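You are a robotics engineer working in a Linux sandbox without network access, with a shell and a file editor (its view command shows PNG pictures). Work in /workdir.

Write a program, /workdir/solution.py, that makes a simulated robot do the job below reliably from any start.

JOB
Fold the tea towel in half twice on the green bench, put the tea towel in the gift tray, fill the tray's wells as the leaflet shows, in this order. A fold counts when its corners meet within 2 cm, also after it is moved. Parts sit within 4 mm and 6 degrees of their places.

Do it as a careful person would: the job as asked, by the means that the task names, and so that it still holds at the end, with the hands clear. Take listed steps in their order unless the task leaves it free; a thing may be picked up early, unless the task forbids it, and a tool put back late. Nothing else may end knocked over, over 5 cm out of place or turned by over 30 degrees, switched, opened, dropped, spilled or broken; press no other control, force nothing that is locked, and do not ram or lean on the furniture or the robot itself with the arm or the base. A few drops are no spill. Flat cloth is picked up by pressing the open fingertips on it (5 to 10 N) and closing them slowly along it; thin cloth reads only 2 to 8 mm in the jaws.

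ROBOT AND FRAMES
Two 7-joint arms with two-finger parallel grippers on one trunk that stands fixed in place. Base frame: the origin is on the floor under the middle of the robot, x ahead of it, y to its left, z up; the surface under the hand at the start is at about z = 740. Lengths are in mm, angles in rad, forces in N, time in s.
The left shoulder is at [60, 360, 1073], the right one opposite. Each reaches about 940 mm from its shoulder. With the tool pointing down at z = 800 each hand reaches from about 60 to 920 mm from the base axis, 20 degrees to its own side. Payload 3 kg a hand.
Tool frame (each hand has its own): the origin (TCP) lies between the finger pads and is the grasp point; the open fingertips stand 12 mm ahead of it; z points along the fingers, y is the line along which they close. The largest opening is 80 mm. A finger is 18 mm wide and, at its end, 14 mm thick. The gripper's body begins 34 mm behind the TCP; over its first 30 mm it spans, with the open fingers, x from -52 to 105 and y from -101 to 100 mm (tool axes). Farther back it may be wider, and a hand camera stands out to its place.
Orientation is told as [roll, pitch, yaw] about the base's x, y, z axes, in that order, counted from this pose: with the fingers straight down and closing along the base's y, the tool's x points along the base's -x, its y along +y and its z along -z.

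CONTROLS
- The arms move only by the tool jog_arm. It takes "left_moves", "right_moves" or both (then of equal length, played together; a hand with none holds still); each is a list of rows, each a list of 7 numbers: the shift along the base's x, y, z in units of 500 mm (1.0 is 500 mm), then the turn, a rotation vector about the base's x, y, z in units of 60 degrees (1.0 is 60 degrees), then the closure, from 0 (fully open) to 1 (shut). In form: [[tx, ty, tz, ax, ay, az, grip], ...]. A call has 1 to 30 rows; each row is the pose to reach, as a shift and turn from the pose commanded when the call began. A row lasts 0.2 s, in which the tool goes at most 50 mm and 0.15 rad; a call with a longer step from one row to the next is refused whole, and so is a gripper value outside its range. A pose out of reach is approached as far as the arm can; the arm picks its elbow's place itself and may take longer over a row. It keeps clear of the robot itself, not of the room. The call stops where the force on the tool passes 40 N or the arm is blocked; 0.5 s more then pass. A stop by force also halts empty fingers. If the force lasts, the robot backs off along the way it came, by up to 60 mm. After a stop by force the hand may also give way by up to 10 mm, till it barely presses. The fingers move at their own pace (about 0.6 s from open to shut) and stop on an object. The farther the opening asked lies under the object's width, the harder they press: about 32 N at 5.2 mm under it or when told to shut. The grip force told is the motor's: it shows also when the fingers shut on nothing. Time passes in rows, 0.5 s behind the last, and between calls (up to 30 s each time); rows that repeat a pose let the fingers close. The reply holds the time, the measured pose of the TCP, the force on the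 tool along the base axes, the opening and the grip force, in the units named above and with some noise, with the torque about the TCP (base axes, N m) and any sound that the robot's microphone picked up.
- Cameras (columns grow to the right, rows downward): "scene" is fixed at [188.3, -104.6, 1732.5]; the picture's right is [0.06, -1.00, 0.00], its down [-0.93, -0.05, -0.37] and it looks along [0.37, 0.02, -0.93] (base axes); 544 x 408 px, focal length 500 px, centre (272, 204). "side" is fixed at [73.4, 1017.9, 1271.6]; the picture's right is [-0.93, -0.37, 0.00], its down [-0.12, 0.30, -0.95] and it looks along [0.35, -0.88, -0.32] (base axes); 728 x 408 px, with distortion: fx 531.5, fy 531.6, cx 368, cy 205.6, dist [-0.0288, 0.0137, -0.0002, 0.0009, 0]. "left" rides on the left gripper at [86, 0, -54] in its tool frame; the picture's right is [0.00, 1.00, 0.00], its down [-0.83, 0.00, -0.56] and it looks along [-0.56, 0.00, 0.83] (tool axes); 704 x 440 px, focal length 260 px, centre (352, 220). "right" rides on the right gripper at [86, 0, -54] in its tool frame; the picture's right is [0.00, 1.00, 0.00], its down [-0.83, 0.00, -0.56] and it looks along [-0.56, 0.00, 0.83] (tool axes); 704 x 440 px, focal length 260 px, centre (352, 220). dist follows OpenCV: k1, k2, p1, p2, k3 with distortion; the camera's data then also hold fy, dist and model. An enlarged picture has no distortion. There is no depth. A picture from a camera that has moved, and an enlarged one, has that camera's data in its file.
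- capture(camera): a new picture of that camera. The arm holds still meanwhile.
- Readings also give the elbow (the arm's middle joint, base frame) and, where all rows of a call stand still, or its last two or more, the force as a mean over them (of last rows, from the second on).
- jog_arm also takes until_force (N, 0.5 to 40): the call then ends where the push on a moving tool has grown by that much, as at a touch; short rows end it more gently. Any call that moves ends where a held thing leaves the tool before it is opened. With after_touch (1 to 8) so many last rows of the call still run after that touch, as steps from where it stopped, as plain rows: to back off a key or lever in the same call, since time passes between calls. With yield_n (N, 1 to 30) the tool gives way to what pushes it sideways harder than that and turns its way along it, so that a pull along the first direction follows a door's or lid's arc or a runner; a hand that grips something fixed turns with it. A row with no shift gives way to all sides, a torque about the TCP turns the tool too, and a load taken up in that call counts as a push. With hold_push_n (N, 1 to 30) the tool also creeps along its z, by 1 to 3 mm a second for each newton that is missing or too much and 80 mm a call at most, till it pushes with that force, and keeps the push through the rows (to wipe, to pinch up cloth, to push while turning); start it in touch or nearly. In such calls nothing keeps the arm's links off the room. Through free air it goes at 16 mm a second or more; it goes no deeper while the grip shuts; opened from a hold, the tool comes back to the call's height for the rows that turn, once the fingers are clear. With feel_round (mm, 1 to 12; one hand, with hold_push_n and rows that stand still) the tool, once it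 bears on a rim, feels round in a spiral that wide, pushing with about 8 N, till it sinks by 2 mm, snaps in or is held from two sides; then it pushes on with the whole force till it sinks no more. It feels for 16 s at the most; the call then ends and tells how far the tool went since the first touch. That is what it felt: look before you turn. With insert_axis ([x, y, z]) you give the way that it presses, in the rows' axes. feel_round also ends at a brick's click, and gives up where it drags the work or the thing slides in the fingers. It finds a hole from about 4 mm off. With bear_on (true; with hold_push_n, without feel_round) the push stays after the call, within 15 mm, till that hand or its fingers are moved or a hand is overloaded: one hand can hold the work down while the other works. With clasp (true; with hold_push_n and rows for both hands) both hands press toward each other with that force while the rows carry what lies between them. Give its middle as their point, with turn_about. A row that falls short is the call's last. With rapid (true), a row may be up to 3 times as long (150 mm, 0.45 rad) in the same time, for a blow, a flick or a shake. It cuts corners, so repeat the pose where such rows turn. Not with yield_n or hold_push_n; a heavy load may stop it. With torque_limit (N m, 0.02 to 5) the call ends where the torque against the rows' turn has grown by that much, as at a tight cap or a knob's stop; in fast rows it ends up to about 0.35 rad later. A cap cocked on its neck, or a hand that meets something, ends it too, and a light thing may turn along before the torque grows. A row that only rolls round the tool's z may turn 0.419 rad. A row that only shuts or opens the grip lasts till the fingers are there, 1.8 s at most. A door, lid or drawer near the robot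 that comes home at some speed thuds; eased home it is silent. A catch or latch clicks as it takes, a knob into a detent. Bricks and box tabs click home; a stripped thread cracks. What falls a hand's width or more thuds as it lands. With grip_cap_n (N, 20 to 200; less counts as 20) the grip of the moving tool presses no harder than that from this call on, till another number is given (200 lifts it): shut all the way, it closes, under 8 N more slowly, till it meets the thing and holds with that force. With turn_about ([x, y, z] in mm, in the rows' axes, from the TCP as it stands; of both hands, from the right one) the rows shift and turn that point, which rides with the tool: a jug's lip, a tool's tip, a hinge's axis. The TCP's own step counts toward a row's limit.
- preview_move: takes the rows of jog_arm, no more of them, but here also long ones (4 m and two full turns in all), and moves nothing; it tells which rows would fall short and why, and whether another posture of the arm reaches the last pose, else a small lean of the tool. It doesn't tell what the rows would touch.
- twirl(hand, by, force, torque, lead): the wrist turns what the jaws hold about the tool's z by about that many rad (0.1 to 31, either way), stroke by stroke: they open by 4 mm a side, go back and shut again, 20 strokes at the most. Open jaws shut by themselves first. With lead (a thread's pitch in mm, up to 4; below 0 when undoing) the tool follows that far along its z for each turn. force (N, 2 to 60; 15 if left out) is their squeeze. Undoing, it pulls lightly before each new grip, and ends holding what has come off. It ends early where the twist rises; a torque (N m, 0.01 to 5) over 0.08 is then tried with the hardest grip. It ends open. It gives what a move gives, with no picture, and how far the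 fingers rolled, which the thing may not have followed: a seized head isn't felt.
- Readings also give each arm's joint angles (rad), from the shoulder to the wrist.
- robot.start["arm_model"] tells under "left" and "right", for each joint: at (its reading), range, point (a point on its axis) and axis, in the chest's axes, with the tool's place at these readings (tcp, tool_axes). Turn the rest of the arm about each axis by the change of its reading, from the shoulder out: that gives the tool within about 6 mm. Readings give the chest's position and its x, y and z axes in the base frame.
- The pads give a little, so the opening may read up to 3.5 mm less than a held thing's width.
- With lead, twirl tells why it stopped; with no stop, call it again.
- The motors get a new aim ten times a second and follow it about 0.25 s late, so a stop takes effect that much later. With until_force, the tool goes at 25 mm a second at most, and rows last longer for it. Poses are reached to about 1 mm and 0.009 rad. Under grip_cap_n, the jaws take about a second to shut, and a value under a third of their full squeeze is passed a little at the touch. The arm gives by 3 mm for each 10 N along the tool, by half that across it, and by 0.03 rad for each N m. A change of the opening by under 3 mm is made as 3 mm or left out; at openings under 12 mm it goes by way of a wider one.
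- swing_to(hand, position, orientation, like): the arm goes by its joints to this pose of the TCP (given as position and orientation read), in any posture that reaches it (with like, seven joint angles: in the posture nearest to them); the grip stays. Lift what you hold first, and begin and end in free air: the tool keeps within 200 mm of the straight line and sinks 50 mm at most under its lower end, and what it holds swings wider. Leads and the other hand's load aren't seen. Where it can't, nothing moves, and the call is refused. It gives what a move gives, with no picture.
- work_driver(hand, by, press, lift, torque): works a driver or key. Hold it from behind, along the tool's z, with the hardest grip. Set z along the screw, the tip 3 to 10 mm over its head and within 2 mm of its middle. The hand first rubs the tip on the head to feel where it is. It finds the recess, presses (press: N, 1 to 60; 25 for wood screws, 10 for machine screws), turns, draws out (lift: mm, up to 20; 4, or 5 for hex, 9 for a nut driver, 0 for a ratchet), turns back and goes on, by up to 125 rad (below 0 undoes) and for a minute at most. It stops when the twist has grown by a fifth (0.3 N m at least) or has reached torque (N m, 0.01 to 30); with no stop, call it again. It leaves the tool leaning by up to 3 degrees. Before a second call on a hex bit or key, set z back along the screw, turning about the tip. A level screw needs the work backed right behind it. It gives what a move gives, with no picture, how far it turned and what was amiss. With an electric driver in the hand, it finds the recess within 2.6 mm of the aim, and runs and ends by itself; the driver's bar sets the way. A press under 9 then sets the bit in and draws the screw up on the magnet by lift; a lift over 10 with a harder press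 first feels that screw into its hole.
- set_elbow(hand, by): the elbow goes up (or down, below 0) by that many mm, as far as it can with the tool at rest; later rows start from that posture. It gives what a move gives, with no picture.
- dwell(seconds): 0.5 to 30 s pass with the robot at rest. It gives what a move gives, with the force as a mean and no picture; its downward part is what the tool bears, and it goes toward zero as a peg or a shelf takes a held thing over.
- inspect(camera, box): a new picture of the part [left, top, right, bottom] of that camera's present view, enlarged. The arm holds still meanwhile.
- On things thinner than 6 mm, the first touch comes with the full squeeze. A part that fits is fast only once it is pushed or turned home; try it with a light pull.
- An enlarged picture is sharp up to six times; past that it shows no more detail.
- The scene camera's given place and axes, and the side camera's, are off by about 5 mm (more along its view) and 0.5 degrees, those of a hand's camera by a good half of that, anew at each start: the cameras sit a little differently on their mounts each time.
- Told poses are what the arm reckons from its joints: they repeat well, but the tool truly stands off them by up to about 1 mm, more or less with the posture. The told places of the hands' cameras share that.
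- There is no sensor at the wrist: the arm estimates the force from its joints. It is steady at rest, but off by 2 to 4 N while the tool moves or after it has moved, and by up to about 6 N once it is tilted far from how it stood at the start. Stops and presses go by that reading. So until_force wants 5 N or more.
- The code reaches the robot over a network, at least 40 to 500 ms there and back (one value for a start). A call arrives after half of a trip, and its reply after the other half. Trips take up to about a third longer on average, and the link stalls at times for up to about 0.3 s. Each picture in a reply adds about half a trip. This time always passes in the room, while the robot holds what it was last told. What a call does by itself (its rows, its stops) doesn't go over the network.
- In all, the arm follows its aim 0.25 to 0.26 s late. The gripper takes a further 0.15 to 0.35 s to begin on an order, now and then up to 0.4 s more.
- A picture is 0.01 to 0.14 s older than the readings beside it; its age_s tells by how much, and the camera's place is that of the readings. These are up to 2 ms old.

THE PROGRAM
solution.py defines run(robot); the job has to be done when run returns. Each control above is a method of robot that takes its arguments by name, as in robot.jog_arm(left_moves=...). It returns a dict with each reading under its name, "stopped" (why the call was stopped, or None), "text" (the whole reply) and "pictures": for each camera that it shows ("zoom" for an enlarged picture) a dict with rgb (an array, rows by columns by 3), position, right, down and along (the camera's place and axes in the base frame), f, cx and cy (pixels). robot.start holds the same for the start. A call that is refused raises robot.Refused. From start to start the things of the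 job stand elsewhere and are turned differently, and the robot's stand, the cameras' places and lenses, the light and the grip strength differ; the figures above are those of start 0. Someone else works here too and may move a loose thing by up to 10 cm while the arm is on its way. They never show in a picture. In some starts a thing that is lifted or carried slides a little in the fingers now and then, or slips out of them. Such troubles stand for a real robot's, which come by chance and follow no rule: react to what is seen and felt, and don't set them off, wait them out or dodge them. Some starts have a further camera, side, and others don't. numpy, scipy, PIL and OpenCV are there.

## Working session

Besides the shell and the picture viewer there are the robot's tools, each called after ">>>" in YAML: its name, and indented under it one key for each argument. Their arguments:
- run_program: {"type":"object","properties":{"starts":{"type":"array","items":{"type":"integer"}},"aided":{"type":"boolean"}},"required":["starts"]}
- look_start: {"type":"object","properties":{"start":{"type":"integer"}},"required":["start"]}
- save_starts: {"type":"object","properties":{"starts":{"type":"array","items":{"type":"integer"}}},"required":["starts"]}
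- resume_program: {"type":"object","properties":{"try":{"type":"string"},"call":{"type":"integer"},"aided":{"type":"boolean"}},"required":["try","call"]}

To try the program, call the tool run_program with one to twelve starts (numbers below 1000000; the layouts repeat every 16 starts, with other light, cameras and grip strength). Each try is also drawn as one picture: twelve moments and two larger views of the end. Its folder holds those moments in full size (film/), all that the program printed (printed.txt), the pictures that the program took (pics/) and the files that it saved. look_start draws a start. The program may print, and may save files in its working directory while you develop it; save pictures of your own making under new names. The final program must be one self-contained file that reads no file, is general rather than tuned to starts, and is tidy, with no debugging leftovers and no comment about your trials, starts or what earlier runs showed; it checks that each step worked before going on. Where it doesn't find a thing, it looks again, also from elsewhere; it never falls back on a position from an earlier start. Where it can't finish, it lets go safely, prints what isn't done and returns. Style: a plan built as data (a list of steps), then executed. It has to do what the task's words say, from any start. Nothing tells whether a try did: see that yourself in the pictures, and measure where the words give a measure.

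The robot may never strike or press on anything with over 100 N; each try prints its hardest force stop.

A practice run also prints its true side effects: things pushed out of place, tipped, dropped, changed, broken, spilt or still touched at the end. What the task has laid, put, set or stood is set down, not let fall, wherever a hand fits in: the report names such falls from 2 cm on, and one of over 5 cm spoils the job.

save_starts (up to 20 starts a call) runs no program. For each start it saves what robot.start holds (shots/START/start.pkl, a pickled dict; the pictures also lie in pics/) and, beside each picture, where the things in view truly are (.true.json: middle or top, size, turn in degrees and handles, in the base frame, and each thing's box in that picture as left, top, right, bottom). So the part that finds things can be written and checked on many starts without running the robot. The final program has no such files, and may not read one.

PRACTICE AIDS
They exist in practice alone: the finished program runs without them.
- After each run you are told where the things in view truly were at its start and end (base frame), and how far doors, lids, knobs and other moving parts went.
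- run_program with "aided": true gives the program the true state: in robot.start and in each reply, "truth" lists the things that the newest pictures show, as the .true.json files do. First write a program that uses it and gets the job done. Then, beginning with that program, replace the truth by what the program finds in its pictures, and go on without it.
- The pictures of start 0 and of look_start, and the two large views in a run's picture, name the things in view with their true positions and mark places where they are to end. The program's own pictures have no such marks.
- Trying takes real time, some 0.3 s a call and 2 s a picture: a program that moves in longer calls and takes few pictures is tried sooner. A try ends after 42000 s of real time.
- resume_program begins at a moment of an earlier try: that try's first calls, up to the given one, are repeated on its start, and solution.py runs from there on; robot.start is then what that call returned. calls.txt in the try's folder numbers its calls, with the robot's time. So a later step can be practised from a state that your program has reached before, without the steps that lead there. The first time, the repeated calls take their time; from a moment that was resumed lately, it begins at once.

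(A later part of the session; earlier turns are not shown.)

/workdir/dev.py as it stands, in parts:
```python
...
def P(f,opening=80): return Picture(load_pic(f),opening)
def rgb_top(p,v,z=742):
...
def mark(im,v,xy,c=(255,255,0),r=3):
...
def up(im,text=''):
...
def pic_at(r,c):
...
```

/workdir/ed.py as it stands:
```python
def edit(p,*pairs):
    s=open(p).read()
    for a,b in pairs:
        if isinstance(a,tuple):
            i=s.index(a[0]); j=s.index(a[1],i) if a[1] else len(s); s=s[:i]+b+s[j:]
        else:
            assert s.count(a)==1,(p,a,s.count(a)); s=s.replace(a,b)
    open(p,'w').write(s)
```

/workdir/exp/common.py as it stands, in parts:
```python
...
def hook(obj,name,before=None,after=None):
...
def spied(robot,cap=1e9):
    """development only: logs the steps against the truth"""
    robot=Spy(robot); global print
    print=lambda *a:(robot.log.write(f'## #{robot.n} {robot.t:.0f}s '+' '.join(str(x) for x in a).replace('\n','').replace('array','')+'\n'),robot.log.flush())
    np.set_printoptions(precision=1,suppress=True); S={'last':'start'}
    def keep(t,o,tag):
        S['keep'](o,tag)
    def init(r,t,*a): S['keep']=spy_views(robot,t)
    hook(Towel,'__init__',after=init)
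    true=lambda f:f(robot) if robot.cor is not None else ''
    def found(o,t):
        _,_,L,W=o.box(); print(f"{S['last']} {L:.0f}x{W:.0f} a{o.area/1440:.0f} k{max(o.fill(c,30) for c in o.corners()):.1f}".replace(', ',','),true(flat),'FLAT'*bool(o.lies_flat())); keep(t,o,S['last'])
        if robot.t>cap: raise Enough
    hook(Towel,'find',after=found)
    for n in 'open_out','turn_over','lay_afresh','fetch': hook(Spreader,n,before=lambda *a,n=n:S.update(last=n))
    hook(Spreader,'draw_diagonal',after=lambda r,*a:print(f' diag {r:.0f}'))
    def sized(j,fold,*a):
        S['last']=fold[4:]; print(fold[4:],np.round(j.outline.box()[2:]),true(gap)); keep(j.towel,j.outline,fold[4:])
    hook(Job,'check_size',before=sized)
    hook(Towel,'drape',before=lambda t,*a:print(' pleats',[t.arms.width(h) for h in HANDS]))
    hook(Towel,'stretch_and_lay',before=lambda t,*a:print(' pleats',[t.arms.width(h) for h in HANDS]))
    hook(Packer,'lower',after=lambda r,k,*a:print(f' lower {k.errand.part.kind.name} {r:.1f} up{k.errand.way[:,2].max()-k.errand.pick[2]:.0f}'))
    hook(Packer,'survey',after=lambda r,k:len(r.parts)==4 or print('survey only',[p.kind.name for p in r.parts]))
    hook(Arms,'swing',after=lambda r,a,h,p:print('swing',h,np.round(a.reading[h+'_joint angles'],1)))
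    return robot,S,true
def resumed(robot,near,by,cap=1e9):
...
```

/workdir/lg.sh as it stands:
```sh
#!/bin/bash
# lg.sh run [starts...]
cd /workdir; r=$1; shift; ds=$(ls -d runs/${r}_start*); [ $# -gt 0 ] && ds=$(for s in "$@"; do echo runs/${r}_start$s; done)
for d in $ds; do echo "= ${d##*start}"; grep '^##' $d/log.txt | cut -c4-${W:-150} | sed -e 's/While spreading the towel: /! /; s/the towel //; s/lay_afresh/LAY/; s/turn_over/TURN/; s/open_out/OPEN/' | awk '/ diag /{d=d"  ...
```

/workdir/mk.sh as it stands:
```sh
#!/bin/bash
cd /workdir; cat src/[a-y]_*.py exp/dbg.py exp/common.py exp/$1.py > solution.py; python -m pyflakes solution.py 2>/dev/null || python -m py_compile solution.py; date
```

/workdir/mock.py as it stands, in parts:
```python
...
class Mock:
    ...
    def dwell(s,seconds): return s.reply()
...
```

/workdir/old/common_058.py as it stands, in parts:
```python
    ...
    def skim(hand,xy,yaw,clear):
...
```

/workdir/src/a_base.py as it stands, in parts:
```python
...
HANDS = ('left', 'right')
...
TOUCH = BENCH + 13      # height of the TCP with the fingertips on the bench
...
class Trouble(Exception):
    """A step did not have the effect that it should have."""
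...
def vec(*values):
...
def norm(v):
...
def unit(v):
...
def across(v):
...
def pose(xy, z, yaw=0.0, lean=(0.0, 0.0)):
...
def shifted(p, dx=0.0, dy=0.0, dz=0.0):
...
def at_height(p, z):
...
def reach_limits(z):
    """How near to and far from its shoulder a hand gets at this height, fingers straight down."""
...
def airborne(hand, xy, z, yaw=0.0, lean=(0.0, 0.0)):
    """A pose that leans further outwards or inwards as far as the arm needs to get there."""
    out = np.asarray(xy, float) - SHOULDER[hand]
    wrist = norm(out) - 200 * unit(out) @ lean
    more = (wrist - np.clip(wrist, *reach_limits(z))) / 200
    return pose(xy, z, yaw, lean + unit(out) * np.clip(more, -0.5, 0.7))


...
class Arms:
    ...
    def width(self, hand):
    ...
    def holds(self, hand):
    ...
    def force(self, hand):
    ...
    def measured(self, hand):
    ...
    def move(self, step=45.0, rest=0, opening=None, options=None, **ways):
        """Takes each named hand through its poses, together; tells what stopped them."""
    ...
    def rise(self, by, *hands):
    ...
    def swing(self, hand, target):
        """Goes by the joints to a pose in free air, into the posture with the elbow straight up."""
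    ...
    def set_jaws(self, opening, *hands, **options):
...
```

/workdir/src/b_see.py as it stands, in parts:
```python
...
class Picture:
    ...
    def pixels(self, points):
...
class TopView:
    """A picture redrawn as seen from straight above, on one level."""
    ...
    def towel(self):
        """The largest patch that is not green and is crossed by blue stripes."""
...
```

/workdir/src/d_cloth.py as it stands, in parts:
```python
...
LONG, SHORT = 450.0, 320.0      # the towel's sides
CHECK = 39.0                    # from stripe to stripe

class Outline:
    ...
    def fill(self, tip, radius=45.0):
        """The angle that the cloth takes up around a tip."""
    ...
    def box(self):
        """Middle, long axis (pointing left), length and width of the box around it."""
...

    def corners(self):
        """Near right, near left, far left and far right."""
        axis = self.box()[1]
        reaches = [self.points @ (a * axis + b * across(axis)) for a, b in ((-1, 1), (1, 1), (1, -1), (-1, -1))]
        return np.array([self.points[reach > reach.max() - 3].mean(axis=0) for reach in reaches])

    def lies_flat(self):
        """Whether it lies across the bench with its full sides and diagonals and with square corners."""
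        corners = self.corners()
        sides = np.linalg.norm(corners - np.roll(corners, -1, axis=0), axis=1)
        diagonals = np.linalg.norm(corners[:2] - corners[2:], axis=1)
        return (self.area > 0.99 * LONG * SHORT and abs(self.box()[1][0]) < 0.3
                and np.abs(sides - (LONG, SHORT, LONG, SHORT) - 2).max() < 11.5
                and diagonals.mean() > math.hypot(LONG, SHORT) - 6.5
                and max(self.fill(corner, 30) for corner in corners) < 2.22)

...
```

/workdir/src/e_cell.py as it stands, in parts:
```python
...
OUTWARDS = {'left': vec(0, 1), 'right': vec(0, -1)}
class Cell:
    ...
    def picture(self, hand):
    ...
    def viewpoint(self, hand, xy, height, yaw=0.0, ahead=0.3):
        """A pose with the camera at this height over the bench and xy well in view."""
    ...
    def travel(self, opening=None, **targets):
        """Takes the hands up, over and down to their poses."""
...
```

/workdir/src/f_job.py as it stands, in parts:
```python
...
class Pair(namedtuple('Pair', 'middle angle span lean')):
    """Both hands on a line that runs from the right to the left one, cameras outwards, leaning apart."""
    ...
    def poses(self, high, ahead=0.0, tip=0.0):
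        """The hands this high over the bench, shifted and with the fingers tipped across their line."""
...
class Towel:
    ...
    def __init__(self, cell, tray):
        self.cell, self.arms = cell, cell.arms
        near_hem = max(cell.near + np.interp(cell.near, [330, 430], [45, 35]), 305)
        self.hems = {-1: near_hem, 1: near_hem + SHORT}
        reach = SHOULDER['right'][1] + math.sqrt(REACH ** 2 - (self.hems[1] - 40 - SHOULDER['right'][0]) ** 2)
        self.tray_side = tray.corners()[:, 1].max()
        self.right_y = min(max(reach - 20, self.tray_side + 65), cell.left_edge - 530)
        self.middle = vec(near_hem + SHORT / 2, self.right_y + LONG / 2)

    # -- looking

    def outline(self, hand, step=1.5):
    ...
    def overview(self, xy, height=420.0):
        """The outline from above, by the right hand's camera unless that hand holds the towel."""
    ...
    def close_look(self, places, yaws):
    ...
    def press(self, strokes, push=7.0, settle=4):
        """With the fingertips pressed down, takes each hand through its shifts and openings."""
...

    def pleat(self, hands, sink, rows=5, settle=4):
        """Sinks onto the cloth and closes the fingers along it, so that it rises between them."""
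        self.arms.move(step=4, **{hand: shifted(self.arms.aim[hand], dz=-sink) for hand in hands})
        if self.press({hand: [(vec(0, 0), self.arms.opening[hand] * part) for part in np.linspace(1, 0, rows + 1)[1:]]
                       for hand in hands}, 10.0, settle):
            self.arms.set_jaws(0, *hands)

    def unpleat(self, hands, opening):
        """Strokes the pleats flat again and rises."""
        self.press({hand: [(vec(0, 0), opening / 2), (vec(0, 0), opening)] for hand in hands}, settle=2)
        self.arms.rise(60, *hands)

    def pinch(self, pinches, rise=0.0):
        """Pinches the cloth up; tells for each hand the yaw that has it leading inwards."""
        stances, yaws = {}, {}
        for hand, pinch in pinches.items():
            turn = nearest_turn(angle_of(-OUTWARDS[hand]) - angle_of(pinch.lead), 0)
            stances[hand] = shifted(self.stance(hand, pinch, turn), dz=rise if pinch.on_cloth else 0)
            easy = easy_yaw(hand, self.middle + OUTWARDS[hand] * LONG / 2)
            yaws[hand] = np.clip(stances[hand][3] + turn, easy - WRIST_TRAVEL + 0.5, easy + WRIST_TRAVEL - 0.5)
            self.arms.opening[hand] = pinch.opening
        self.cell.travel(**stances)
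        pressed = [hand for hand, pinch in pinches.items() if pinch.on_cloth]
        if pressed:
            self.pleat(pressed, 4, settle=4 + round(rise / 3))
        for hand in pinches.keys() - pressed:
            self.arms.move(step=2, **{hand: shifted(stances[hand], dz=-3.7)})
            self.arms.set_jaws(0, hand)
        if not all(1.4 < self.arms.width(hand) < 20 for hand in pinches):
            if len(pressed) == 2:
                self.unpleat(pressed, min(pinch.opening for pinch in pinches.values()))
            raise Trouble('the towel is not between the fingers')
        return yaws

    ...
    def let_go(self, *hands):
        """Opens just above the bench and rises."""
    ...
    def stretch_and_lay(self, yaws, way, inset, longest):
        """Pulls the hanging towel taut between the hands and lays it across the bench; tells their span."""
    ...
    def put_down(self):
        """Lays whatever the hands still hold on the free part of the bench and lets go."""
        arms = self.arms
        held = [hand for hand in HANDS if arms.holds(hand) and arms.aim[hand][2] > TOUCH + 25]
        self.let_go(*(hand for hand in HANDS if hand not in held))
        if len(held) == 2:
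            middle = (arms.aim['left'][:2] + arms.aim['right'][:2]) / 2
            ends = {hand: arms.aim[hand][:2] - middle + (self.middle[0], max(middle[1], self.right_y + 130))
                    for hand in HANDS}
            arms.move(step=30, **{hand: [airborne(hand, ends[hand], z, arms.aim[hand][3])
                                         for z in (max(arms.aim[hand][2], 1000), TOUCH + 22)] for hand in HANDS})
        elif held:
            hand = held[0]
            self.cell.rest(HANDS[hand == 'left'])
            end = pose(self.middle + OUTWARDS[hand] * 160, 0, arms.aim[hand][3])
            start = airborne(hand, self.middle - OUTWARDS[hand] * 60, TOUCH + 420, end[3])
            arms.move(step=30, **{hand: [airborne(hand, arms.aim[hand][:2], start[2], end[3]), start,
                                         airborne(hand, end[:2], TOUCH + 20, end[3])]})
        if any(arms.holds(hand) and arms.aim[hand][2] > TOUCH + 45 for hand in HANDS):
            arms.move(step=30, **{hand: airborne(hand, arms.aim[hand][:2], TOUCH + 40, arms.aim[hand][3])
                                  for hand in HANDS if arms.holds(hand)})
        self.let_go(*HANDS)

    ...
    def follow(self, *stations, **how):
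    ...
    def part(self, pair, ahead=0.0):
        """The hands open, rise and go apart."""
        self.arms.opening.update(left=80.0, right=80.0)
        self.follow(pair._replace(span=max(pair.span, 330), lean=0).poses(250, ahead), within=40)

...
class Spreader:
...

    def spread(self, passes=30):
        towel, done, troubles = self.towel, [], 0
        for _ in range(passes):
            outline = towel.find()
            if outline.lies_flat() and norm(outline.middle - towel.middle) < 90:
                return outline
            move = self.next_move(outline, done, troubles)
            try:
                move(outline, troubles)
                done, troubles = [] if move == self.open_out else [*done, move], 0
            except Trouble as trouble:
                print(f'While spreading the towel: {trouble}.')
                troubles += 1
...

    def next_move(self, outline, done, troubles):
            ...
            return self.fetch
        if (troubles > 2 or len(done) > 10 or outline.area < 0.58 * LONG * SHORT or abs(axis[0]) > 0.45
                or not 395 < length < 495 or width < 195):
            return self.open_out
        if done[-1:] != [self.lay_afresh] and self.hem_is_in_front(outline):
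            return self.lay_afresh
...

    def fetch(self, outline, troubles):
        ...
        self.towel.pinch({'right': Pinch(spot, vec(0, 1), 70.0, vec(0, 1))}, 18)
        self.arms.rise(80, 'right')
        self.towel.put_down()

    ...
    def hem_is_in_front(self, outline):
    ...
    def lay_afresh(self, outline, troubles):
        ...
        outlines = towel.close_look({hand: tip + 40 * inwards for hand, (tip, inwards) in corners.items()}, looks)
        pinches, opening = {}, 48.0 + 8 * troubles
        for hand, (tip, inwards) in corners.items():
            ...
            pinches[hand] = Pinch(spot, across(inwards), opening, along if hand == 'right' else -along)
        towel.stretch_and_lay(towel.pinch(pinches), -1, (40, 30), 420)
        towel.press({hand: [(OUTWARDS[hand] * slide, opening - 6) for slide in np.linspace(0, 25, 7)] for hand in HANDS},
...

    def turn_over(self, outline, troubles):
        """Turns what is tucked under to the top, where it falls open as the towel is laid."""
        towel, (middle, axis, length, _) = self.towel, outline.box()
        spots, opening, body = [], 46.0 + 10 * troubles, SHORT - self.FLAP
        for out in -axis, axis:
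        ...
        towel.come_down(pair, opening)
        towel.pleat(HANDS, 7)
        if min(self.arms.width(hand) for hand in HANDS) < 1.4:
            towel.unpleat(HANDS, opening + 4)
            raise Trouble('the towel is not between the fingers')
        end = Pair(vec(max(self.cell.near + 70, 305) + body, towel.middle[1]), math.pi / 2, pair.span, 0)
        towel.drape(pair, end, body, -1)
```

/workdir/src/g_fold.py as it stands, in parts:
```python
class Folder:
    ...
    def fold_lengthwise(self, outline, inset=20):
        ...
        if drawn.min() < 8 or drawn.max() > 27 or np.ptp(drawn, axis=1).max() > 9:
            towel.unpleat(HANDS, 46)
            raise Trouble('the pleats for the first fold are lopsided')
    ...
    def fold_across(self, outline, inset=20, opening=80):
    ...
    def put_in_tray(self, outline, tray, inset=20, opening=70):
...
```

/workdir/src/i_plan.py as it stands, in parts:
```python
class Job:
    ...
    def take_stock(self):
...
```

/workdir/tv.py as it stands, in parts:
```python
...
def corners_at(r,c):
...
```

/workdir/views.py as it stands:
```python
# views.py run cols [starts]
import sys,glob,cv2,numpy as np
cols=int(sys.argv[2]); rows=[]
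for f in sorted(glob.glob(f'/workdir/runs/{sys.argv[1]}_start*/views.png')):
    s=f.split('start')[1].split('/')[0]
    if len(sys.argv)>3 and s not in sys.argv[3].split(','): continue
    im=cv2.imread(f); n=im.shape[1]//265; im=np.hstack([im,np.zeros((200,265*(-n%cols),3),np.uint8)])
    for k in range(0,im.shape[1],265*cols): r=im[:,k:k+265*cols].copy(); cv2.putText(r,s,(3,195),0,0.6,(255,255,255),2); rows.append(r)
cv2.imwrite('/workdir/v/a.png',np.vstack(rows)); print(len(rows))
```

```bash
cd /workdir && python - <<'E'
from ed import edit
edit('src/a_base.py',("""    more = (wrist - np.clip(wrist, *reach_limits(z))) / 200
    return pose(xy, z, yaw, lean + unit(out) * np.clip(more, -0.5, 0.7))
""","""    more = np.clip((wrist - np.clip(wrist, *reach_limits(z))) / 200, -0.5, 0.7)
    most = np.interp(norm(out), [290, 560, 800], [0.05, 0.42, 1.2]) + max(0.0, z - 770) / 600
    return pose(xy, z, yaw, lean + unit(out) * min(more, most - unit(out) @ lean))
"""))
edit('src/f_job.py',
(("    def pleat(self","    def pinch(self"),'''    def pleat(self, hands, sink, rows=5, settle=4):
        """Sinks onto the cloth and closes the fingers along it, so that it rises between them."""
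        self.gathered.update({hand: self.arms.opening[hand] for hand in hands})
        self.arms.move(step=4, **{hand: shifted(self.arms.aim[hand], dz=-sink) for hand in hands})
        if self.press({hand: [(vec(0, 0), self.gathered[hand] * part) for part in np.linspace(1, 0, rows + 1)[1:]]
                       for hand in hands}, 9.0, settle):
            self.arms.set_jaws(0, *hands)

    def unpleat(self, slides):
        """Presses the pleats down and strokes them open while the hands slide so far; then rises."""
        self.arms.move(step=4, **{hand: at_height(self.arms.aim[hand], TOUCH + 1) for hand in slides})
        self.press({hand: [(slide * part, self.gathered[hand] * part) for part in np.linspace(0.2, 1, 5)]
                    for hand, slide in slides.items()}, 8.0)
        self.arms.rise(50, *slides)

    def take_hold(self, hands, sink, settle=4):
        """Pleats the cloth and tries the hold with a small lift; an empty hand tries again, wider."""
        arms, stances = self.arms, dict(self.arms.aim)
        for attempt in range(3):
            if attempt:
                arms.opening.update({hand: min(80.0, self.gathered[hand] + 10) for hand in hands})
                arms.move(step=5, rest=1, **{hand: stances[hand] for hand in hands})
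            self.pleat(hands, sink, settle=settle)
            arms.move(step=8, rest=2, **{hand: at_height(arms.aim[hand], TOUCH + 22) for hand in hands})
            hands = [hand for hand in hands if arms.width(hand) < TWO_SHEETS]
            if not hands:
                return
        raise Trouble('the towel does not come between the fingers')

'''),
(("        if pressed:\n","        return yaws"),'''        if pressed:
            self.take_hold(pressed, 4, settle=4 + round(rise / 3))
        for hand in pinches.keys() - pressed:
            self.arms.move(step=2, **{hand: shifted(stances[hand], dz=-3.7)})
            self.arms.set_jaws(0, hand)
        if not all(TWO_SHEETS < self.arms.width(hand) < 20 for hand in pinches):
            raise Trouble('the towel is not between the fingers')
'''),
("        self.middle = vec(near_hem + SHORT / 2, self.right_y + LONG / 2)\n","        self.middle = vec(near_hem + SHORT / 2, self.right_y + LONG / 2)\n        self.gathered = {}\n"),
("arms.aim[hand][2] > TOUCH + 25]\n        self.let_go(*(hand for hand in HANDS if hand not in held))","arms.aim[hand][2] > TOUCH + 130]\n        self.let_go(*(hand for hand in HANDS if not arms.holds(hand) or arms.aim[hand][2] < TOUCH + 30))"),
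("self.arms.rise(80, 'right')","self.arms.rise(150, 'right')"),
("        self.follow(pair._replace(span=max(pair.span, 330), lean=0).poses(250, ahead), within=40)","""        ends = pair._replace(span=max(pair.span, 330), lean=0).poses(250, ahead)
        self.arms.move(**ends)
        for hand in HANDS:
            if norm(self.arms.aim[hand][:3] - ends[hand][:3]) > 40:
                self.arms.swing(hand, ends[hand])"""),
("""        if done[-1:] != [self.lay_afresh] and""","""        if done[-1:] == [self.lay_afresh]:
            return self.smooth
        if done[-1:] != [self.smooth] and"""),
("len(done) > 10","len(done) > 16"),("passes=30","passes=45"),
("48.0 + 8 * troubles","58.0 + 6 * troubles"),
(("        towel.stretch_and_lay(towel.pinch(pinches), -1, (40, 30), 420)","    def turn_over("),'''        towel.stretch_and_lay(towel.pinch(pinches), -1, (55, 50), 420)
        towel.unpleat({hand: 28 * OUTWARDS[hand] - (22, 0) for hand in HANDS})

    def smooth(self, outline, _):
        """Draws each diagonal taut and sweeps the fingertips out over its corners."""
        arms, axis, corners = self.arms, outline.box()[1], outline.corners()
        for pair, leftwards in ((2, 0), unit(axis - across(axis))), ((1, 3), unit(axis + across(axis))):
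            outs = {'left': leftwards, 'right': -leftwards}
            ends = {hand: airborne(hand, corners[i] + 25 * outs[hand], TOUCH) for hand, i in zip(HANDS, pair)}
            self.cell.travel(opening=0, **{hand: shifted(end, *-85 * outs[hand], 6 + 12 * norm(end[4:]))
                                           for hand, end in ends.items()})
            arms.move(step=4, **{hand: shifted(arms.aim[hand], dz=-5) for hand in HANDS})
            self.towel.press({hand: [(out * slide, 0) for slide in (3, 6, 9, 12)] for hand, out in outs.items()})
            skims = {hand: shifted(arms.measured(hand), dz=3) for hand in HANDS}
            arms.move(step=15, **{hand: [skim, skim, at_height(ends[hand], skim[2])] for hand, skim in skims.items()})
        arms.rise(50, *HANDS)

'''),
("46.0 + 10 * troubles","54.0 + 6 * troubles"),
(("        towel.pleat(HANDS, 7)\n","        end = Pair(vec(max"),"        towel.take_hold(HANDS, 7)\n"),
)
edit('src/g_fold.py',("towel.unpleat(HANDS, 46)","towel.unpleat({hand: vec(0, 0) for hand in HANDS})"))
edit('src/d_cloth.py',("CHECK = 39.0 ","TWO_SHEETS = 1.65               # the least that a pleat reads in the jaws\nCHECK = 39.0 "))
E
sed -n '/def stretch_and_lay/,/return taut/p' src/f_job.py | head -8
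cat > exp/x1.py <<'E'
real_run=run
def run(robot):
    robot,j,true=resumed(robot,380,0,robot.start['time']+330)
    try:
        j.spread(); j.fold_lengthwise(); j.fold_across(); j.take_stock(); j.put_in_tray(); j.towel.overview(j.tray.compartment); print('TRAY',true(gap))
    except Enough: print('enough')
    except Exception: print('CRASH',traceback.format_exc()[-600:])
E
python - <<'E'
from ed import edit
edit('exp/common.py',("'lay_afresh','fetch':","'lay_afresh','fetch','smooth':"),("    hook(Packer,'lower'","    hook(Towel,'take_hold',after=lambda r,t,h,*a,**k:print(' gath',[round(t.gathered[x]) for x in h]))\n    hook(Packer,'lower'"),("    hook(Arms,'swing',after=lambda r,a,h,p:print('swing',h,np.round(a.reading[h+'_joint angles'],1)))\n",""))
E
sed -i "s#/ pleats \\\\\[/{d=d\" p\"\$4\$5;next}#/ pleats \\\\[/{d=d\" p\"\$4\$5;next} / gath /{d=d\" g\"\$4\$5;next}#" lg.sh; cat lg.sh | tail -1 | cut -c200-
./mk.sh m1 && python mock.py "[(510,330,300,430,0)]*7+[(510,330,324,455,0)]" | tail -5; ./mk.sh x1
```

```text
    def stretch_and_lay(self, yaws, way, inset, longest):
        """Pulls the hanging towel taut between the hands and lays it across the bench; tells their span."""
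        arms = self.arms
        span = np.clip(norm(arms.aim['left'][:2] - arms.aim['right'][:2]) - 15, 300, longest - 15)
        end, drag = vec(self.hems[way], self.right_y) + inset, min(50, 72 - inset[0])
        ends = {'right': pose(end, 0, yaws['right']), 'left': pose(end + (0, span), 0, yaws['left'])}
        self.lift({hand: self.path(hand, end, vec(way, 0), SHORT - 20, drag)[0] for hand, end in ends.items()})
        arms.move(step=10, options={'until_force': 5.5}, left=shifted(arms.aim['left'], dy=longest - span))
| awk '/ diag /{d=d" d"$4;next} / pleats \[/{d=d" p"$4$5;next} / gath /{d=d" g"$4$5;next} {sub(/ [0-9]+s/,"");print $0 d; d=""}'; done
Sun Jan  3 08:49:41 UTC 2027
mock ok 254.30000000000004
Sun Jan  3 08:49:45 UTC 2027
```

>>> resume_program:
  try: "067_start56"
  call: 212
  aided: true

```text
start 56: the program ran to its end; ended at 838 s after 124 calls; force stops 0; side effects: none; picture: runs/068_start56/film.png
truly, at the start (base frame, mm): tea towel middle [589.0, 253.0, 759.0], its own corners [[551.0, 177.0, 741.0], [627.0, 156.0, 741.0], [574.0, 331.0, 741.0], [508.0, 360.0, 741.0]], 26% lying open; green bench top [745.0, 0.0, 740.0], turned 90.0 degrees; gift tray top [550.0, -243.0, 744.0], turned 90.0 degrees; copper cup middle [661.0, -60.0, 770.0], turned 137.0 degrees; copper cup middle [758.0, -225.0, 770.0], turned -139.0 degrees; tea tin middle [805.0, -10.0, 775.0], turned 116.0 degrees; pocket flask middle [778.0, -418.0, 820.0], turned 134.0 degrees; gift tray middle [550.0, -280.0, 757.0], turned -90.0 degrees; gift leaflet middle [988.0, -21.0, 873.0], turned -88.0 degrees
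truly, at the end (base frame, mm): tea towel middle [608.0, 269.0, 743.0], its own corners [[521.0, 507.0, 741.0], [606.0, 471.0, 759.0], [629.0, 33.0, 750.0], [463.0, 56.0, 741.0]], 68% lying open; green bench top [745.0, 0.0, 740.0], turned 90.0 degrees; gift tray top [550.0, -243.0, 744.0], turned 90.0 degrees; copper cup middle [560.0, -566.0, 770.0], turned 139.0 degrees; copper cup middle [758.0, -225.0, 770.0], turned -139.0 degrees; tea tin middle [650.0, -567.0, 775.0], turned 118.0 degrees; pocket flask middle [440.0, -567.0, 820.0], turned 133.0 degrees
```

```bash
cd /workdir && ./lg.sh 068 && python views.py 068 6
```

```text
= 56
#2 start 464x252 a74 k2.6 N12 F2 R161 L213 z[1,15,3,3] 
#18 LAY 460x326 a101 k2.7 N24 F5 R2 L15 z[2,12,8,0]  g[58,58] p[2.3,3.0]
#29 smooth 467x331 a103 k2.4 N18 F-4 R-4 L5 z[3,11,7,0] 
#41 TURN 477x248 a74 k2.1 N-2 F14 R151 L212 z[3,0,7,14]  g[54,54] p[2.7,2.7]
#62 LAY 460x328 a102 k2.8 N-0 F25 R6 L20 z[0,0,0,0]  g[58,68] p[3.0,3.0]
#73 smooth 463x330 a103 k2.8 N2 F12 R-3 L14 z[0,0,0,0] 
#85 TURN 465x254 a80 k2.6 N8 F-0 R160 L172 z[6,12,2,2]  g[54,54] p[2.7,2.7]
#101 LAY 463x327 a96 k2.3 N46 F-3 R1 L28 z[7,10,8,7]  g[58,58] p[2.7,3.0]
#112 smooth 475x333 a99 k1.9 N37 F-5 R-5 L19 z[5,16,8,8] 
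#124 TURN 486x252 a72 k2.4 N-5 F11 R152 L228 z[0,0,9,18]  g[54,54] p[2.7,2.7]
#124 enough
2
```

View /workdir/v/a.png

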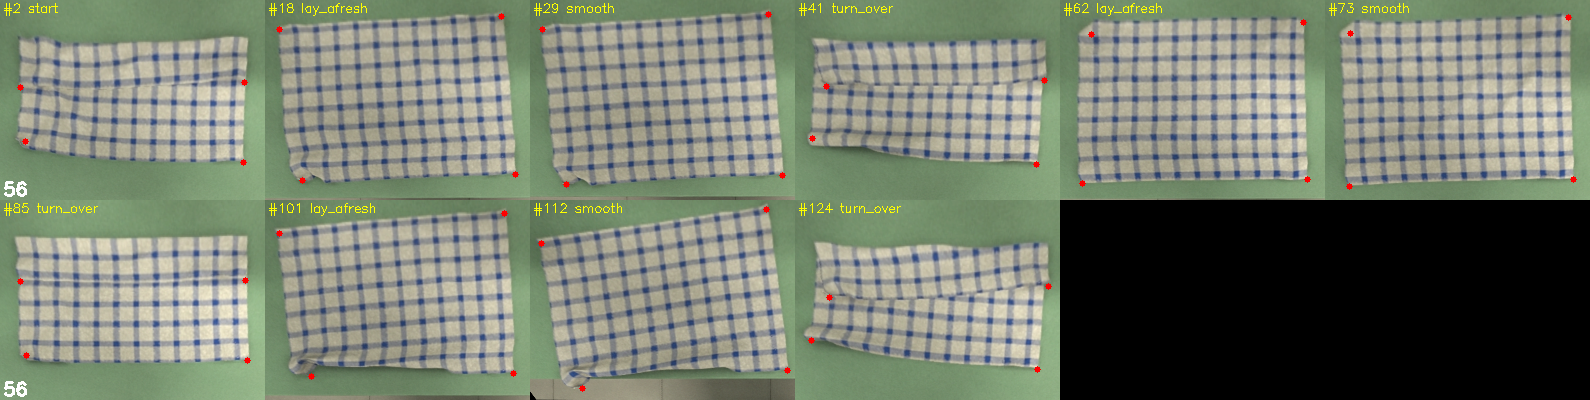

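```bash
cd /workdir && cat > cz.py <<'E'
# cz.py run start which calls : zoom on one corner (which: nl nr fl fr) in the pictures at these calls
import sys; A=sys.argv; sys.argv=[A[0],A[1],'1','1']
from tv import *
r=f'{run}_start{A[2]}'; ims=[]; w=vec(1 if A[3][0]=='f' else -1,1 if A[3][1]=='l' else -1)
for c in A[4].split(','):
    p=P(pic_at(r,c)); C=corners_at(r,c); q=C[np.argmax(C[:,:2]@w)]; m=q[:2]-30*w
    v=TopView(p,m-70,m+70,step=0.5); im=rgb_top(p,v,745)[:280,:280]; im=np.clip(im*(235/np.percentile(im,99)),0,255).astype(np.uint8).copy(); mark(im,v,q,(255,0,0),4); ims.append(up(im,f'#{c} z{q[2]-741:.0f}'))
ims+=[ims[0]*0]*(-len(ims)%6); cv2.imwrite('v/a.png',np.vstack([np.hstack(ims[i:i+6]) for i in range(0,len(ims),6)])[...,::-1])
E
grep -E '^[0-9]+ capture' runs/068_start56/log.txt | awk '{print $1,$3}' | tr '\n' ';'; echo; python cl.py 068 56:6,7,8,9,12,13,14,15,23,24,25,26,27; python cz.py 068 56 nl 4,18,29,88,101,112
```

```text
2 find>overview>outline;5 lay_afresh>close_look>outline;6 lay_afresh>close_look>outline;18 find>overview>outline;29 find>overview>outline;41 find>overview>outline;44 lay_afresh>close_look>outline;45 lay_afresh>close_look>outline;62 find>overview>outline;73 find>overview>outline;85 find>overview>outline;88 lay_afresh>close_look>outline;89 lay_afresh>close_look>outline;101 find>overview>outline;112 find>overview>outline;124 find>overview>outline;
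56 6  pture lay_afresh>close_look>outline :: (614,495)+0,+0 (507,485)+0,+0 (465,49)+0,+0 (624,47)+0,+0
56 7 [534 460 758] F[1 -0 3] w57.8 | [498 86 757] F[0 1 1] w57.8   :: (614,495)+0,+0 (507,485)+0,+0 (465,49)+0,+0 (624,47)+0,+0
56 8 [534 461 754] F[1 0 1] w57.8 | [498 86 755] F[1 -0 4] w57.8   :: (614,495)+0,+0 (507,485)+0,+0 (465,49)+0,+0 (624,47)+0,+0
56 9 [536 460 754] F[2 -2 9] w3.0 | [498 87 754] F[2 4 10] w3.4   :: (614,495)-17,-6 (507,485)+11,-5 (465,49)+11,-2 (624,47)-22,+6
56 12 [791 470 1067] F[1 -1 1] w2.3 | [791 90 1067] F[2 4 -1] w3.4 stopped in row 4 (left hand): the force on the tool chan :: (787,488)+0,+10 (762,459)-3,+19 (777,49)-1,+3 (818,71)-9,+13
56 13 [474 455 763] F[2 -0 -0] w2.3 | [474 88 762] F[2 0 0] w3.0   :: (787,498)-64,+19 (759,478)-309,-22 (776,52)-322,-6 (809,84)-67,-21
56 14 [474 455 755] F[1 1 6] w2.3 | [475 88 754] F[0 1 4] w3.0   :: (723,517)+0,+0 (450,456)+0,-2 (454,46)+1,+1 (742,63)+0,+1
56 15 [454 481 754] F[2 -6 6] w58.1 | [453 64 754] F[2 6 9] w58.1   :: (723,517)-11,-9 (450,454)-39,+13 (455,47)-33,-14 (742,64)-6,-2
56 23 [457 435 758] F[0 -1 1] w0.0 | [695 100 762] F[2 0 2] w0.0   :: (715,508)+0,+0 (411,462)+0,+0 (410,31)+0,+0 (733,63)+0,+0
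56 24 [458 434 754] F[-0 -0 6] w0.0 | [696 100 757] F[1 1 2] w0.0   :: (715,508)+0,+0 (411,462)+0,+0 (410,31)+0,+0 (733,63)+0,+0
56 25 [449 441 753] F[3 -2 7] w0.0 | [705 94 757] F[0 -0 6] w0.0   :: (715,508)-1,+1 (411,462)-5,+2 (410,31)+6,+0 (733,63)+8,-6
56 26 [393 491 756] F[1 -1 1] w0.0 | [760 44 758] F[2 0 3] w0.0   :: (714,509)-7,+6 (406,464)-10,+2 (416,31)-2,+3 (741,57)-4,+5
56 27 [393 491 806] F[0 -0 -2] w0.0 | [760 44 808] F[1 2 -2] w0.0   :: (707,515)+0,+0 (396,466)+0,+0 (414,34)+0,+0 (737,62)+0,+0Traceback (most recent call last):
  File "/workdir/cz.py", line 6, in <module>
    p=P(pic_at(r,c)); C=corners_at(r,c); q=C[np.argmax(C[:,:2]@w)]; m=q[:2]-30*w
        ~~~~~~^^^^^
  File "/workdir/dev.py", line 21, in pic_at
    return [f for f in pics(r) if not os.path.basename(f).startswith('000')][caps.index(int(c))]
                                                                             ~~~~~~~~~~^^^^^^^^
ValueError: 4 is not in list
```

View /workdir/v/a.png

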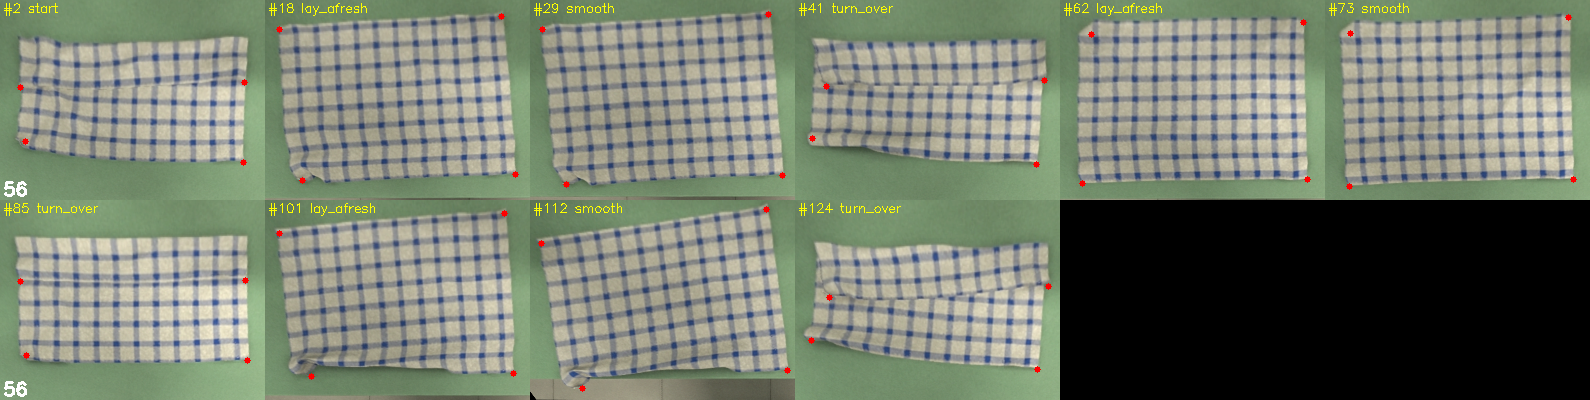

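```bash
cd /workdir && python cz.py 068 56 nl 5,18,29,88,101,112
```

```text
(no output)
```

View /workdir/v/a.png

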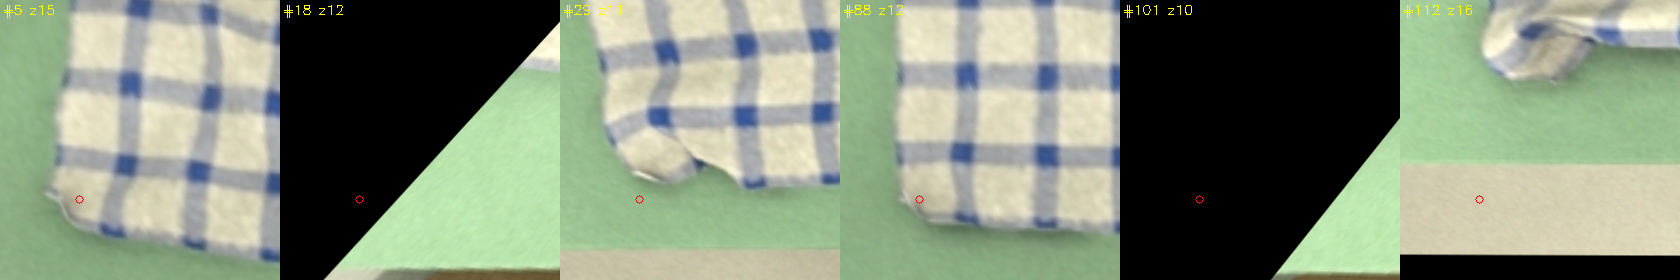

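```bash
cd /workdir && sed -i "s/    return \[f for f in pics(r) if not os.path.basename(f).startswith('000')\]\[caps.index(int(c))\]/    return pics(r)[caps.index(int(c))-len(caps)]/" dev.py && ls runs/068_start56/pics/*.png | head -7 | xargs -n1 basename | tr '\n' ' '; python cz.py 068 56 nl 5,18,29,88,101,112
```

```text
254_right.png 256_right.png 259_left.png 260_right.png 274_right.png 286_right.png 299_right.png 
```

View /workdir/v/a.png

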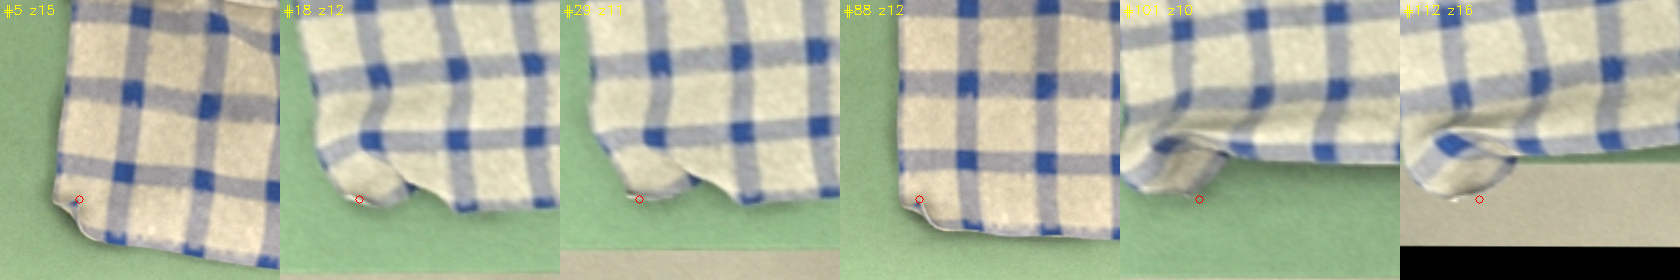

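```bash
cd /workdir && cat > exp/x2.py <<'E'
def run(robot):
    robot,j,true=resumed(robot,380,0); c=j.cell; A=c.arms; T=j.towel; ims=[]
    def cor(): return robot.cor[np.argmax(robot.cor[:,:2]@vec(-1,1))]
    def look(tag):
        q=cor(); c.travel(opening=80,left=c.viewpoint('left',q[:2]+(10,-10),130,-0.7,0.67)); u=c.picture('left').pixels(q+(10,-10,-5)).astype(int)
        im=np.asarray(robot.inspect(camera='left',box=[int(u[0]-70),int(u[1]-55),int(u[0]+70),int(u[1]+55)])['pictures']['zoom']['rgb'])[...,:3]
        im=cv2.resize(im,(448,352)); cv2.putText(im,tag,(3,16),0,0.6,(255,255,0)); ims.append(im); print(tag,cor(),true(flat))
        al=ims+[im*0]*(-len(ims)%4); cv2.imwrite('zoom.png',np.vstack([np.hstack(al[i:i+4]) for i in range(0,len(al),4)])[...,::-1])
    out=unit(vec(-0.65,0.75))
    def iron(secs,push=10):
        q=cor()[:2]; c.travel(opening=0,left=pose(q-45*out,TOUCH+3.5,-0.86)); A.move(step=8,left=pose(q+4*out,TOUCH+3.5,-0.86)); print(' over',cor())
        A.move(step=3,left=pose(q+4*out,TOUCH,-0.86)); T.press({'left':[]},push); print(' pressed',cor(),A.force('left'))
        if secs: robot.dwell(seconds=secs)
        A.rise(40,'left'); print(' up',cor())
    try:
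        T.overview(T.middle); look('start'); iron(0); look('press 1 s'); iron(20); look('press 20 s')
        q=cor()[:2]; c.travel(opening=0,left=pose(q-25*out,TOUCH+5,0.71)); A.move(step=3,left=pose(q-25*out,TOUCH,0.71)); T.press({'left':[(vec(0,0),o) for o in (15,30,45,60)]},8); A.rise(40,'left'); look('open along')
    except Exception: print('CRASH',traceback.format_exc()[-600:])
E
./mk.sh x2
```

```text
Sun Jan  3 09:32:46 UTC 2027
```

>>> resume_program:
  try: "067_start56"
  call: 212
  aided: true

```text
start 56: the program ran to its end; ended at 564 s after 29 calls; force stops 0; side effects: none; picture: runs/069_start56/film.png
truly, at the start (base frame, mm): tea towel middle [589.0, 253.0, 759.0], its own corners [[551.0, 177.0, 741.0], [627.0, 156.0, 741.0], [574.0, 331.0, 741.0], [508.0, 360.0, 741.0]], 26% lying open; green bench top [745.0, 0.0, 740.0], turned 90.0 degrees; gift tray top [550.0, -243.0, 744.0], turned 90.0 degrees; copper cup middle [661.0, -60.0, 770.0], turned 137.0 degrees; copper cup middle [758.0, -225.0, 770.0], turned -139.0 degrees; tea tin middle [805.0, -10.0, 775.0], turned 116.0 degrees; pocket flask middle [778.0, -418.0, 820.0], turned 134.0 degrees; gift tray middle [550.0, -280.0, 757.0], turned -90.0 degrees; gift leaflet middle [988.0, -21.0, 873.0], turned -88.0 degrees
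truly, at the end (base frame, mm): tea towel middle [591.0, 291.0, 743.0], its own corners [[596.0, 513.0, 745.0], [475.0, 521.0, 756.0], [452.0, 72.0, 743.0], [611.0, 66.0, 744.0]], 71% lying open; green bench top [745.0, 0.0, 740.0], turned 90.0 degrees; gift tray top [550.0, -243.0, 744.0], turned 90.0 degrees; copper cup middle [560.0, -566.0, 770.0], turned 139.0 degrees; copper cup middle [758.0, -225.0, 770.0], turned -139.0 degrees; tea tin middle [650.0, -567.0, 775.0], turned 118.0 degrees; pocket flask middle [440.0, -567.0, 820.0], turned 133.0 degrees
```

```bash
cd /workdir && ./lg.sh 069 && cp runs/069_start56/zoom.png v/a.png
```

```text
= 56
#5 start [507. 485. 756.] N12 F2 R161 L213 z[1,15,3,3]
#7  over [494. 496. 755.]
#9  pressed [494. 497. 752.] [-1.2 -0.6 12.1]
#10  up [498. 493. 758.]
#13 press 1 s [498. 493. 758.] N5 F2 R161 L205 z[1,17,3,3]
#15  over [486. 504. 744.]
#17  pressed [486. 504. 740.] [ 0.1 -0.8  9.5]
#19  up [493. 498. 757.]
#22 press 20 s [493. 498. 757.] N0 F2 R161 L201 z[1,16,3,3]
#29 open along [475. 521. 756.] N0 F3 R161 L199 z[2,15,3,4]
```

View /workdir/v/a.png

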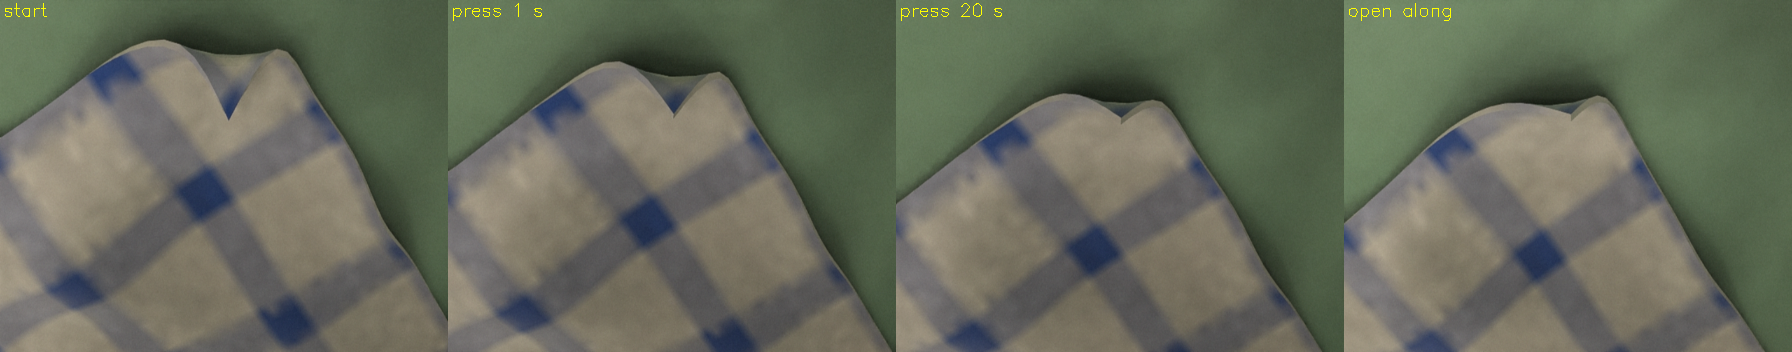

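```bash
cd /workdir && python - <<'E'
from ed import edit
edit('src/d_cloth.py',(("    def corners(self):","    def lies_flat"),'''    def corner(self, outwards, around=None):
        """The middle of what reaches farthest outwards, be it sharp or blunt."""
        points = self.points if around is None else self.points[np.linalg.norm(self.points - around, axis=1) < 80]
        if len(points) < 50:
            raise Trouble('no corner of the towel is where it should lie')
        return points[points @ outwards > (points @ outwards).max() - 3].mean(axis=0)

    def bisectors(self):
        """Out through the near right, near left, far left and far right corner."""
        axis = self.box()[1]
        return [unit(a * axis + b * across(axis)) for a, b in ((-1, 1), (1, 1), (1, -1), (-1, -1))]

    def corners(self):
        return np.array([self.corner(outwards) for outwards in self.bisectors()])

    def bluntness(self, corner):
        """Below zero for a corner that lies open, above it for one that is turned up or under."""
        return self.fill(corner, 30) - 2.22

'''),("max(self.fill(corner, 30) for corner in corners) < 2.22","max(map(self.bluntness, corners)) < 0"))
edit('src/f_job.py',(("    def smooth(self","    def turn_over("),'''    def iron(self, outline, left, right):
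        """Ploughs these two corners open, presses them down and draws the towel taut between them."""
        arms, outs, ends = self.arms, {'left': outline.bisectors()[left], 'right': outline.bisectors()[right]}, {}
        corners = {hand: outline.corner(out) for hand, out in outs.items()}
        for hand, close in self.towel.close_look(corners, dict.fromkeys(HANDS, 0.0)).items():
            corner = close.corner(outs[hand], corners[hand])
            end = airborne(hand, corner + np.clip(22 * close.bluntness(corner), -8, 12) * outs[hand], TOUCH)
            ends[hand] = shifted(end, dz=4 + 12 * norm(end[4:]))
        self.cell.travel(opening=0, **{hand: shifted(end, *-60 * outs[hand]) for hand, end in ends.items()})
        arms.move(step=12, **{hand: [end, shifted(end, dz=-3)] for hand, end in ends.items()})
        self.towel.press({hand: [(out * slide, 0) for slide in (3, 6, 9, 12)] for hand, out in outs.items()}, 6.0)
        arms.rise(50, *HANDS)

    def smooth(self, outline, _):
        """Irons along both diagonals, or only in front while a far corner is tucked under."""
        tucked = max(map(outline.bluntness, outline.corners()[2:])) > 0.15
        for left, right in [(1, 0)] if tucked else [(2, 0), (1, 3)]:
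            self.iron(outline, left, right)

'''),
("""        if done[-1:] != [self.smooth] and self.hem_is_in_front(outline):
            return self.lay_afresh
""","""        if done[-1:] == [self.turn_over] and max(map(outline.bluntness, outline.corners()[:2])) > 0.1:
            return self.open_dog_ears
        if done[-1:] != [self.smooth] and self.hem_is_in_front(outline):
            return self.lay_afresh
"""),
("    def smooth(self","""    def open_dog_ears(self, outline, _):
        self.iron(outline, 1, 0)

    def smooth(self"""))
edit('exp/common.py',("'fetch','smooth':","'fetch','smooth','open_dog_ears':"))
E
sed -i 's/+330)/+200)/' exp/x1.py; ./mk.sh m1 && python mock.py "[(510,330,300,430,0)]*7+[(510,330,324,455,0)]" | tail -5; ./mk.sh x1
```

```text
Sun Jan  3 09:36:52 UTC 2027
mock ok 259.3
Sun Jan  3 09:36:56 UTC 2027
```

>>> resume_program:
  try: "067_start56"
  call: 212
  aided: true

```text
start 56: the program ran to its end; ended at 605 s after 45 calls; force stops 0; side effects: none; picture: runs/070_start56/film.png
truly, at the start (base frame, mm): tea towel middle [589.0, 253.0, 759.0], its own corners [[551.0, 177.0, 741.0], [627.0, 156.0, 741.0], [574.0, 331.0, 741.0], [508.0, 360.0, 741.0]], 26% lying open; green bench top [745.0, 0.0, 740.0], turned 90.0 degrees; gift tray top [550.0, -243.0, 744.0], turned 90.0 degrees; copper cup middle [661.0, -60.0, 770.0], turned 137.0 degrees; copper cup middle [758.0, -225.0, 770.0], turned -139.0 degrees; tea tin middle [805.0, -10.0, 775.0], turned 116.0 degrees; pocket flask middle [778.0, -418.0, 820.0], turned 134.0 degrees; gift tray middle [550.0, -280.0, 757.0], turned -90.0 degrees; gift leaflet middle [988.0, -21.0, 873.0], turned -88.0 degrees
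truly, at the end (base frame, mm): tea towel middle [546.0, 296.0, 742.0], its own corners [[685.0, 535.0, 741.0], [381.0, 486.0, 752.0], [417.0, 57.0, 747.0], [716.0, 91.0, 750.0]], 94% lying open; green bench top [745.0, 0.0, 740.0], turned 90.0 degrees; gift tray top [550.0, -243.0, 744.0], turned 90.0 degrees; copper cup middle [560.0, -566.0, 770.0], turned 139.0 degrees; copper cup middle [758.0, -225.0, 770.0], turned -139.0 degrees; tea tin middle [650.0, -567.0, 775.0], turned 118.0 degrees; pocket flask middle [440.0, -567.0, 820.0], turned 133.0 degrees; gift tray middle [550.0, -280.0, 757.0], turned -90.0 degrees; gift leaflet middle [988.0, -21.0, 873.0], turned -88.0 degrees
```

```bash
cd /workdir && ./lg.sh 070 && python views.py 070 6
```

```text
= 56
#2 start 461x254 a74 k2.7 N12 F2 R161 L213 z[1,15,3,3] 
#18 LAY 459x329 a102 k2.3 N20 F3 R-4 L9 z[5,13,8,0]  g[58,58] p[2.7,3.0]
#34 smooth 468x356 a105 k2.0 N13 F-2 R-5 L8 z[5,11,8,0] FLAT
#42 {'left': ([159.,  70.]), 'right': ([170.8, 163.5])} [[ 13.  -79. ] [ 16.8  13. ]]
#45 CRASH t call last):  File "solution.py", line 1588, in run    j.spread(); j.fold_lengthwise(); j.fold_across(); j.take_stock(); j.put_in_t
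1
```

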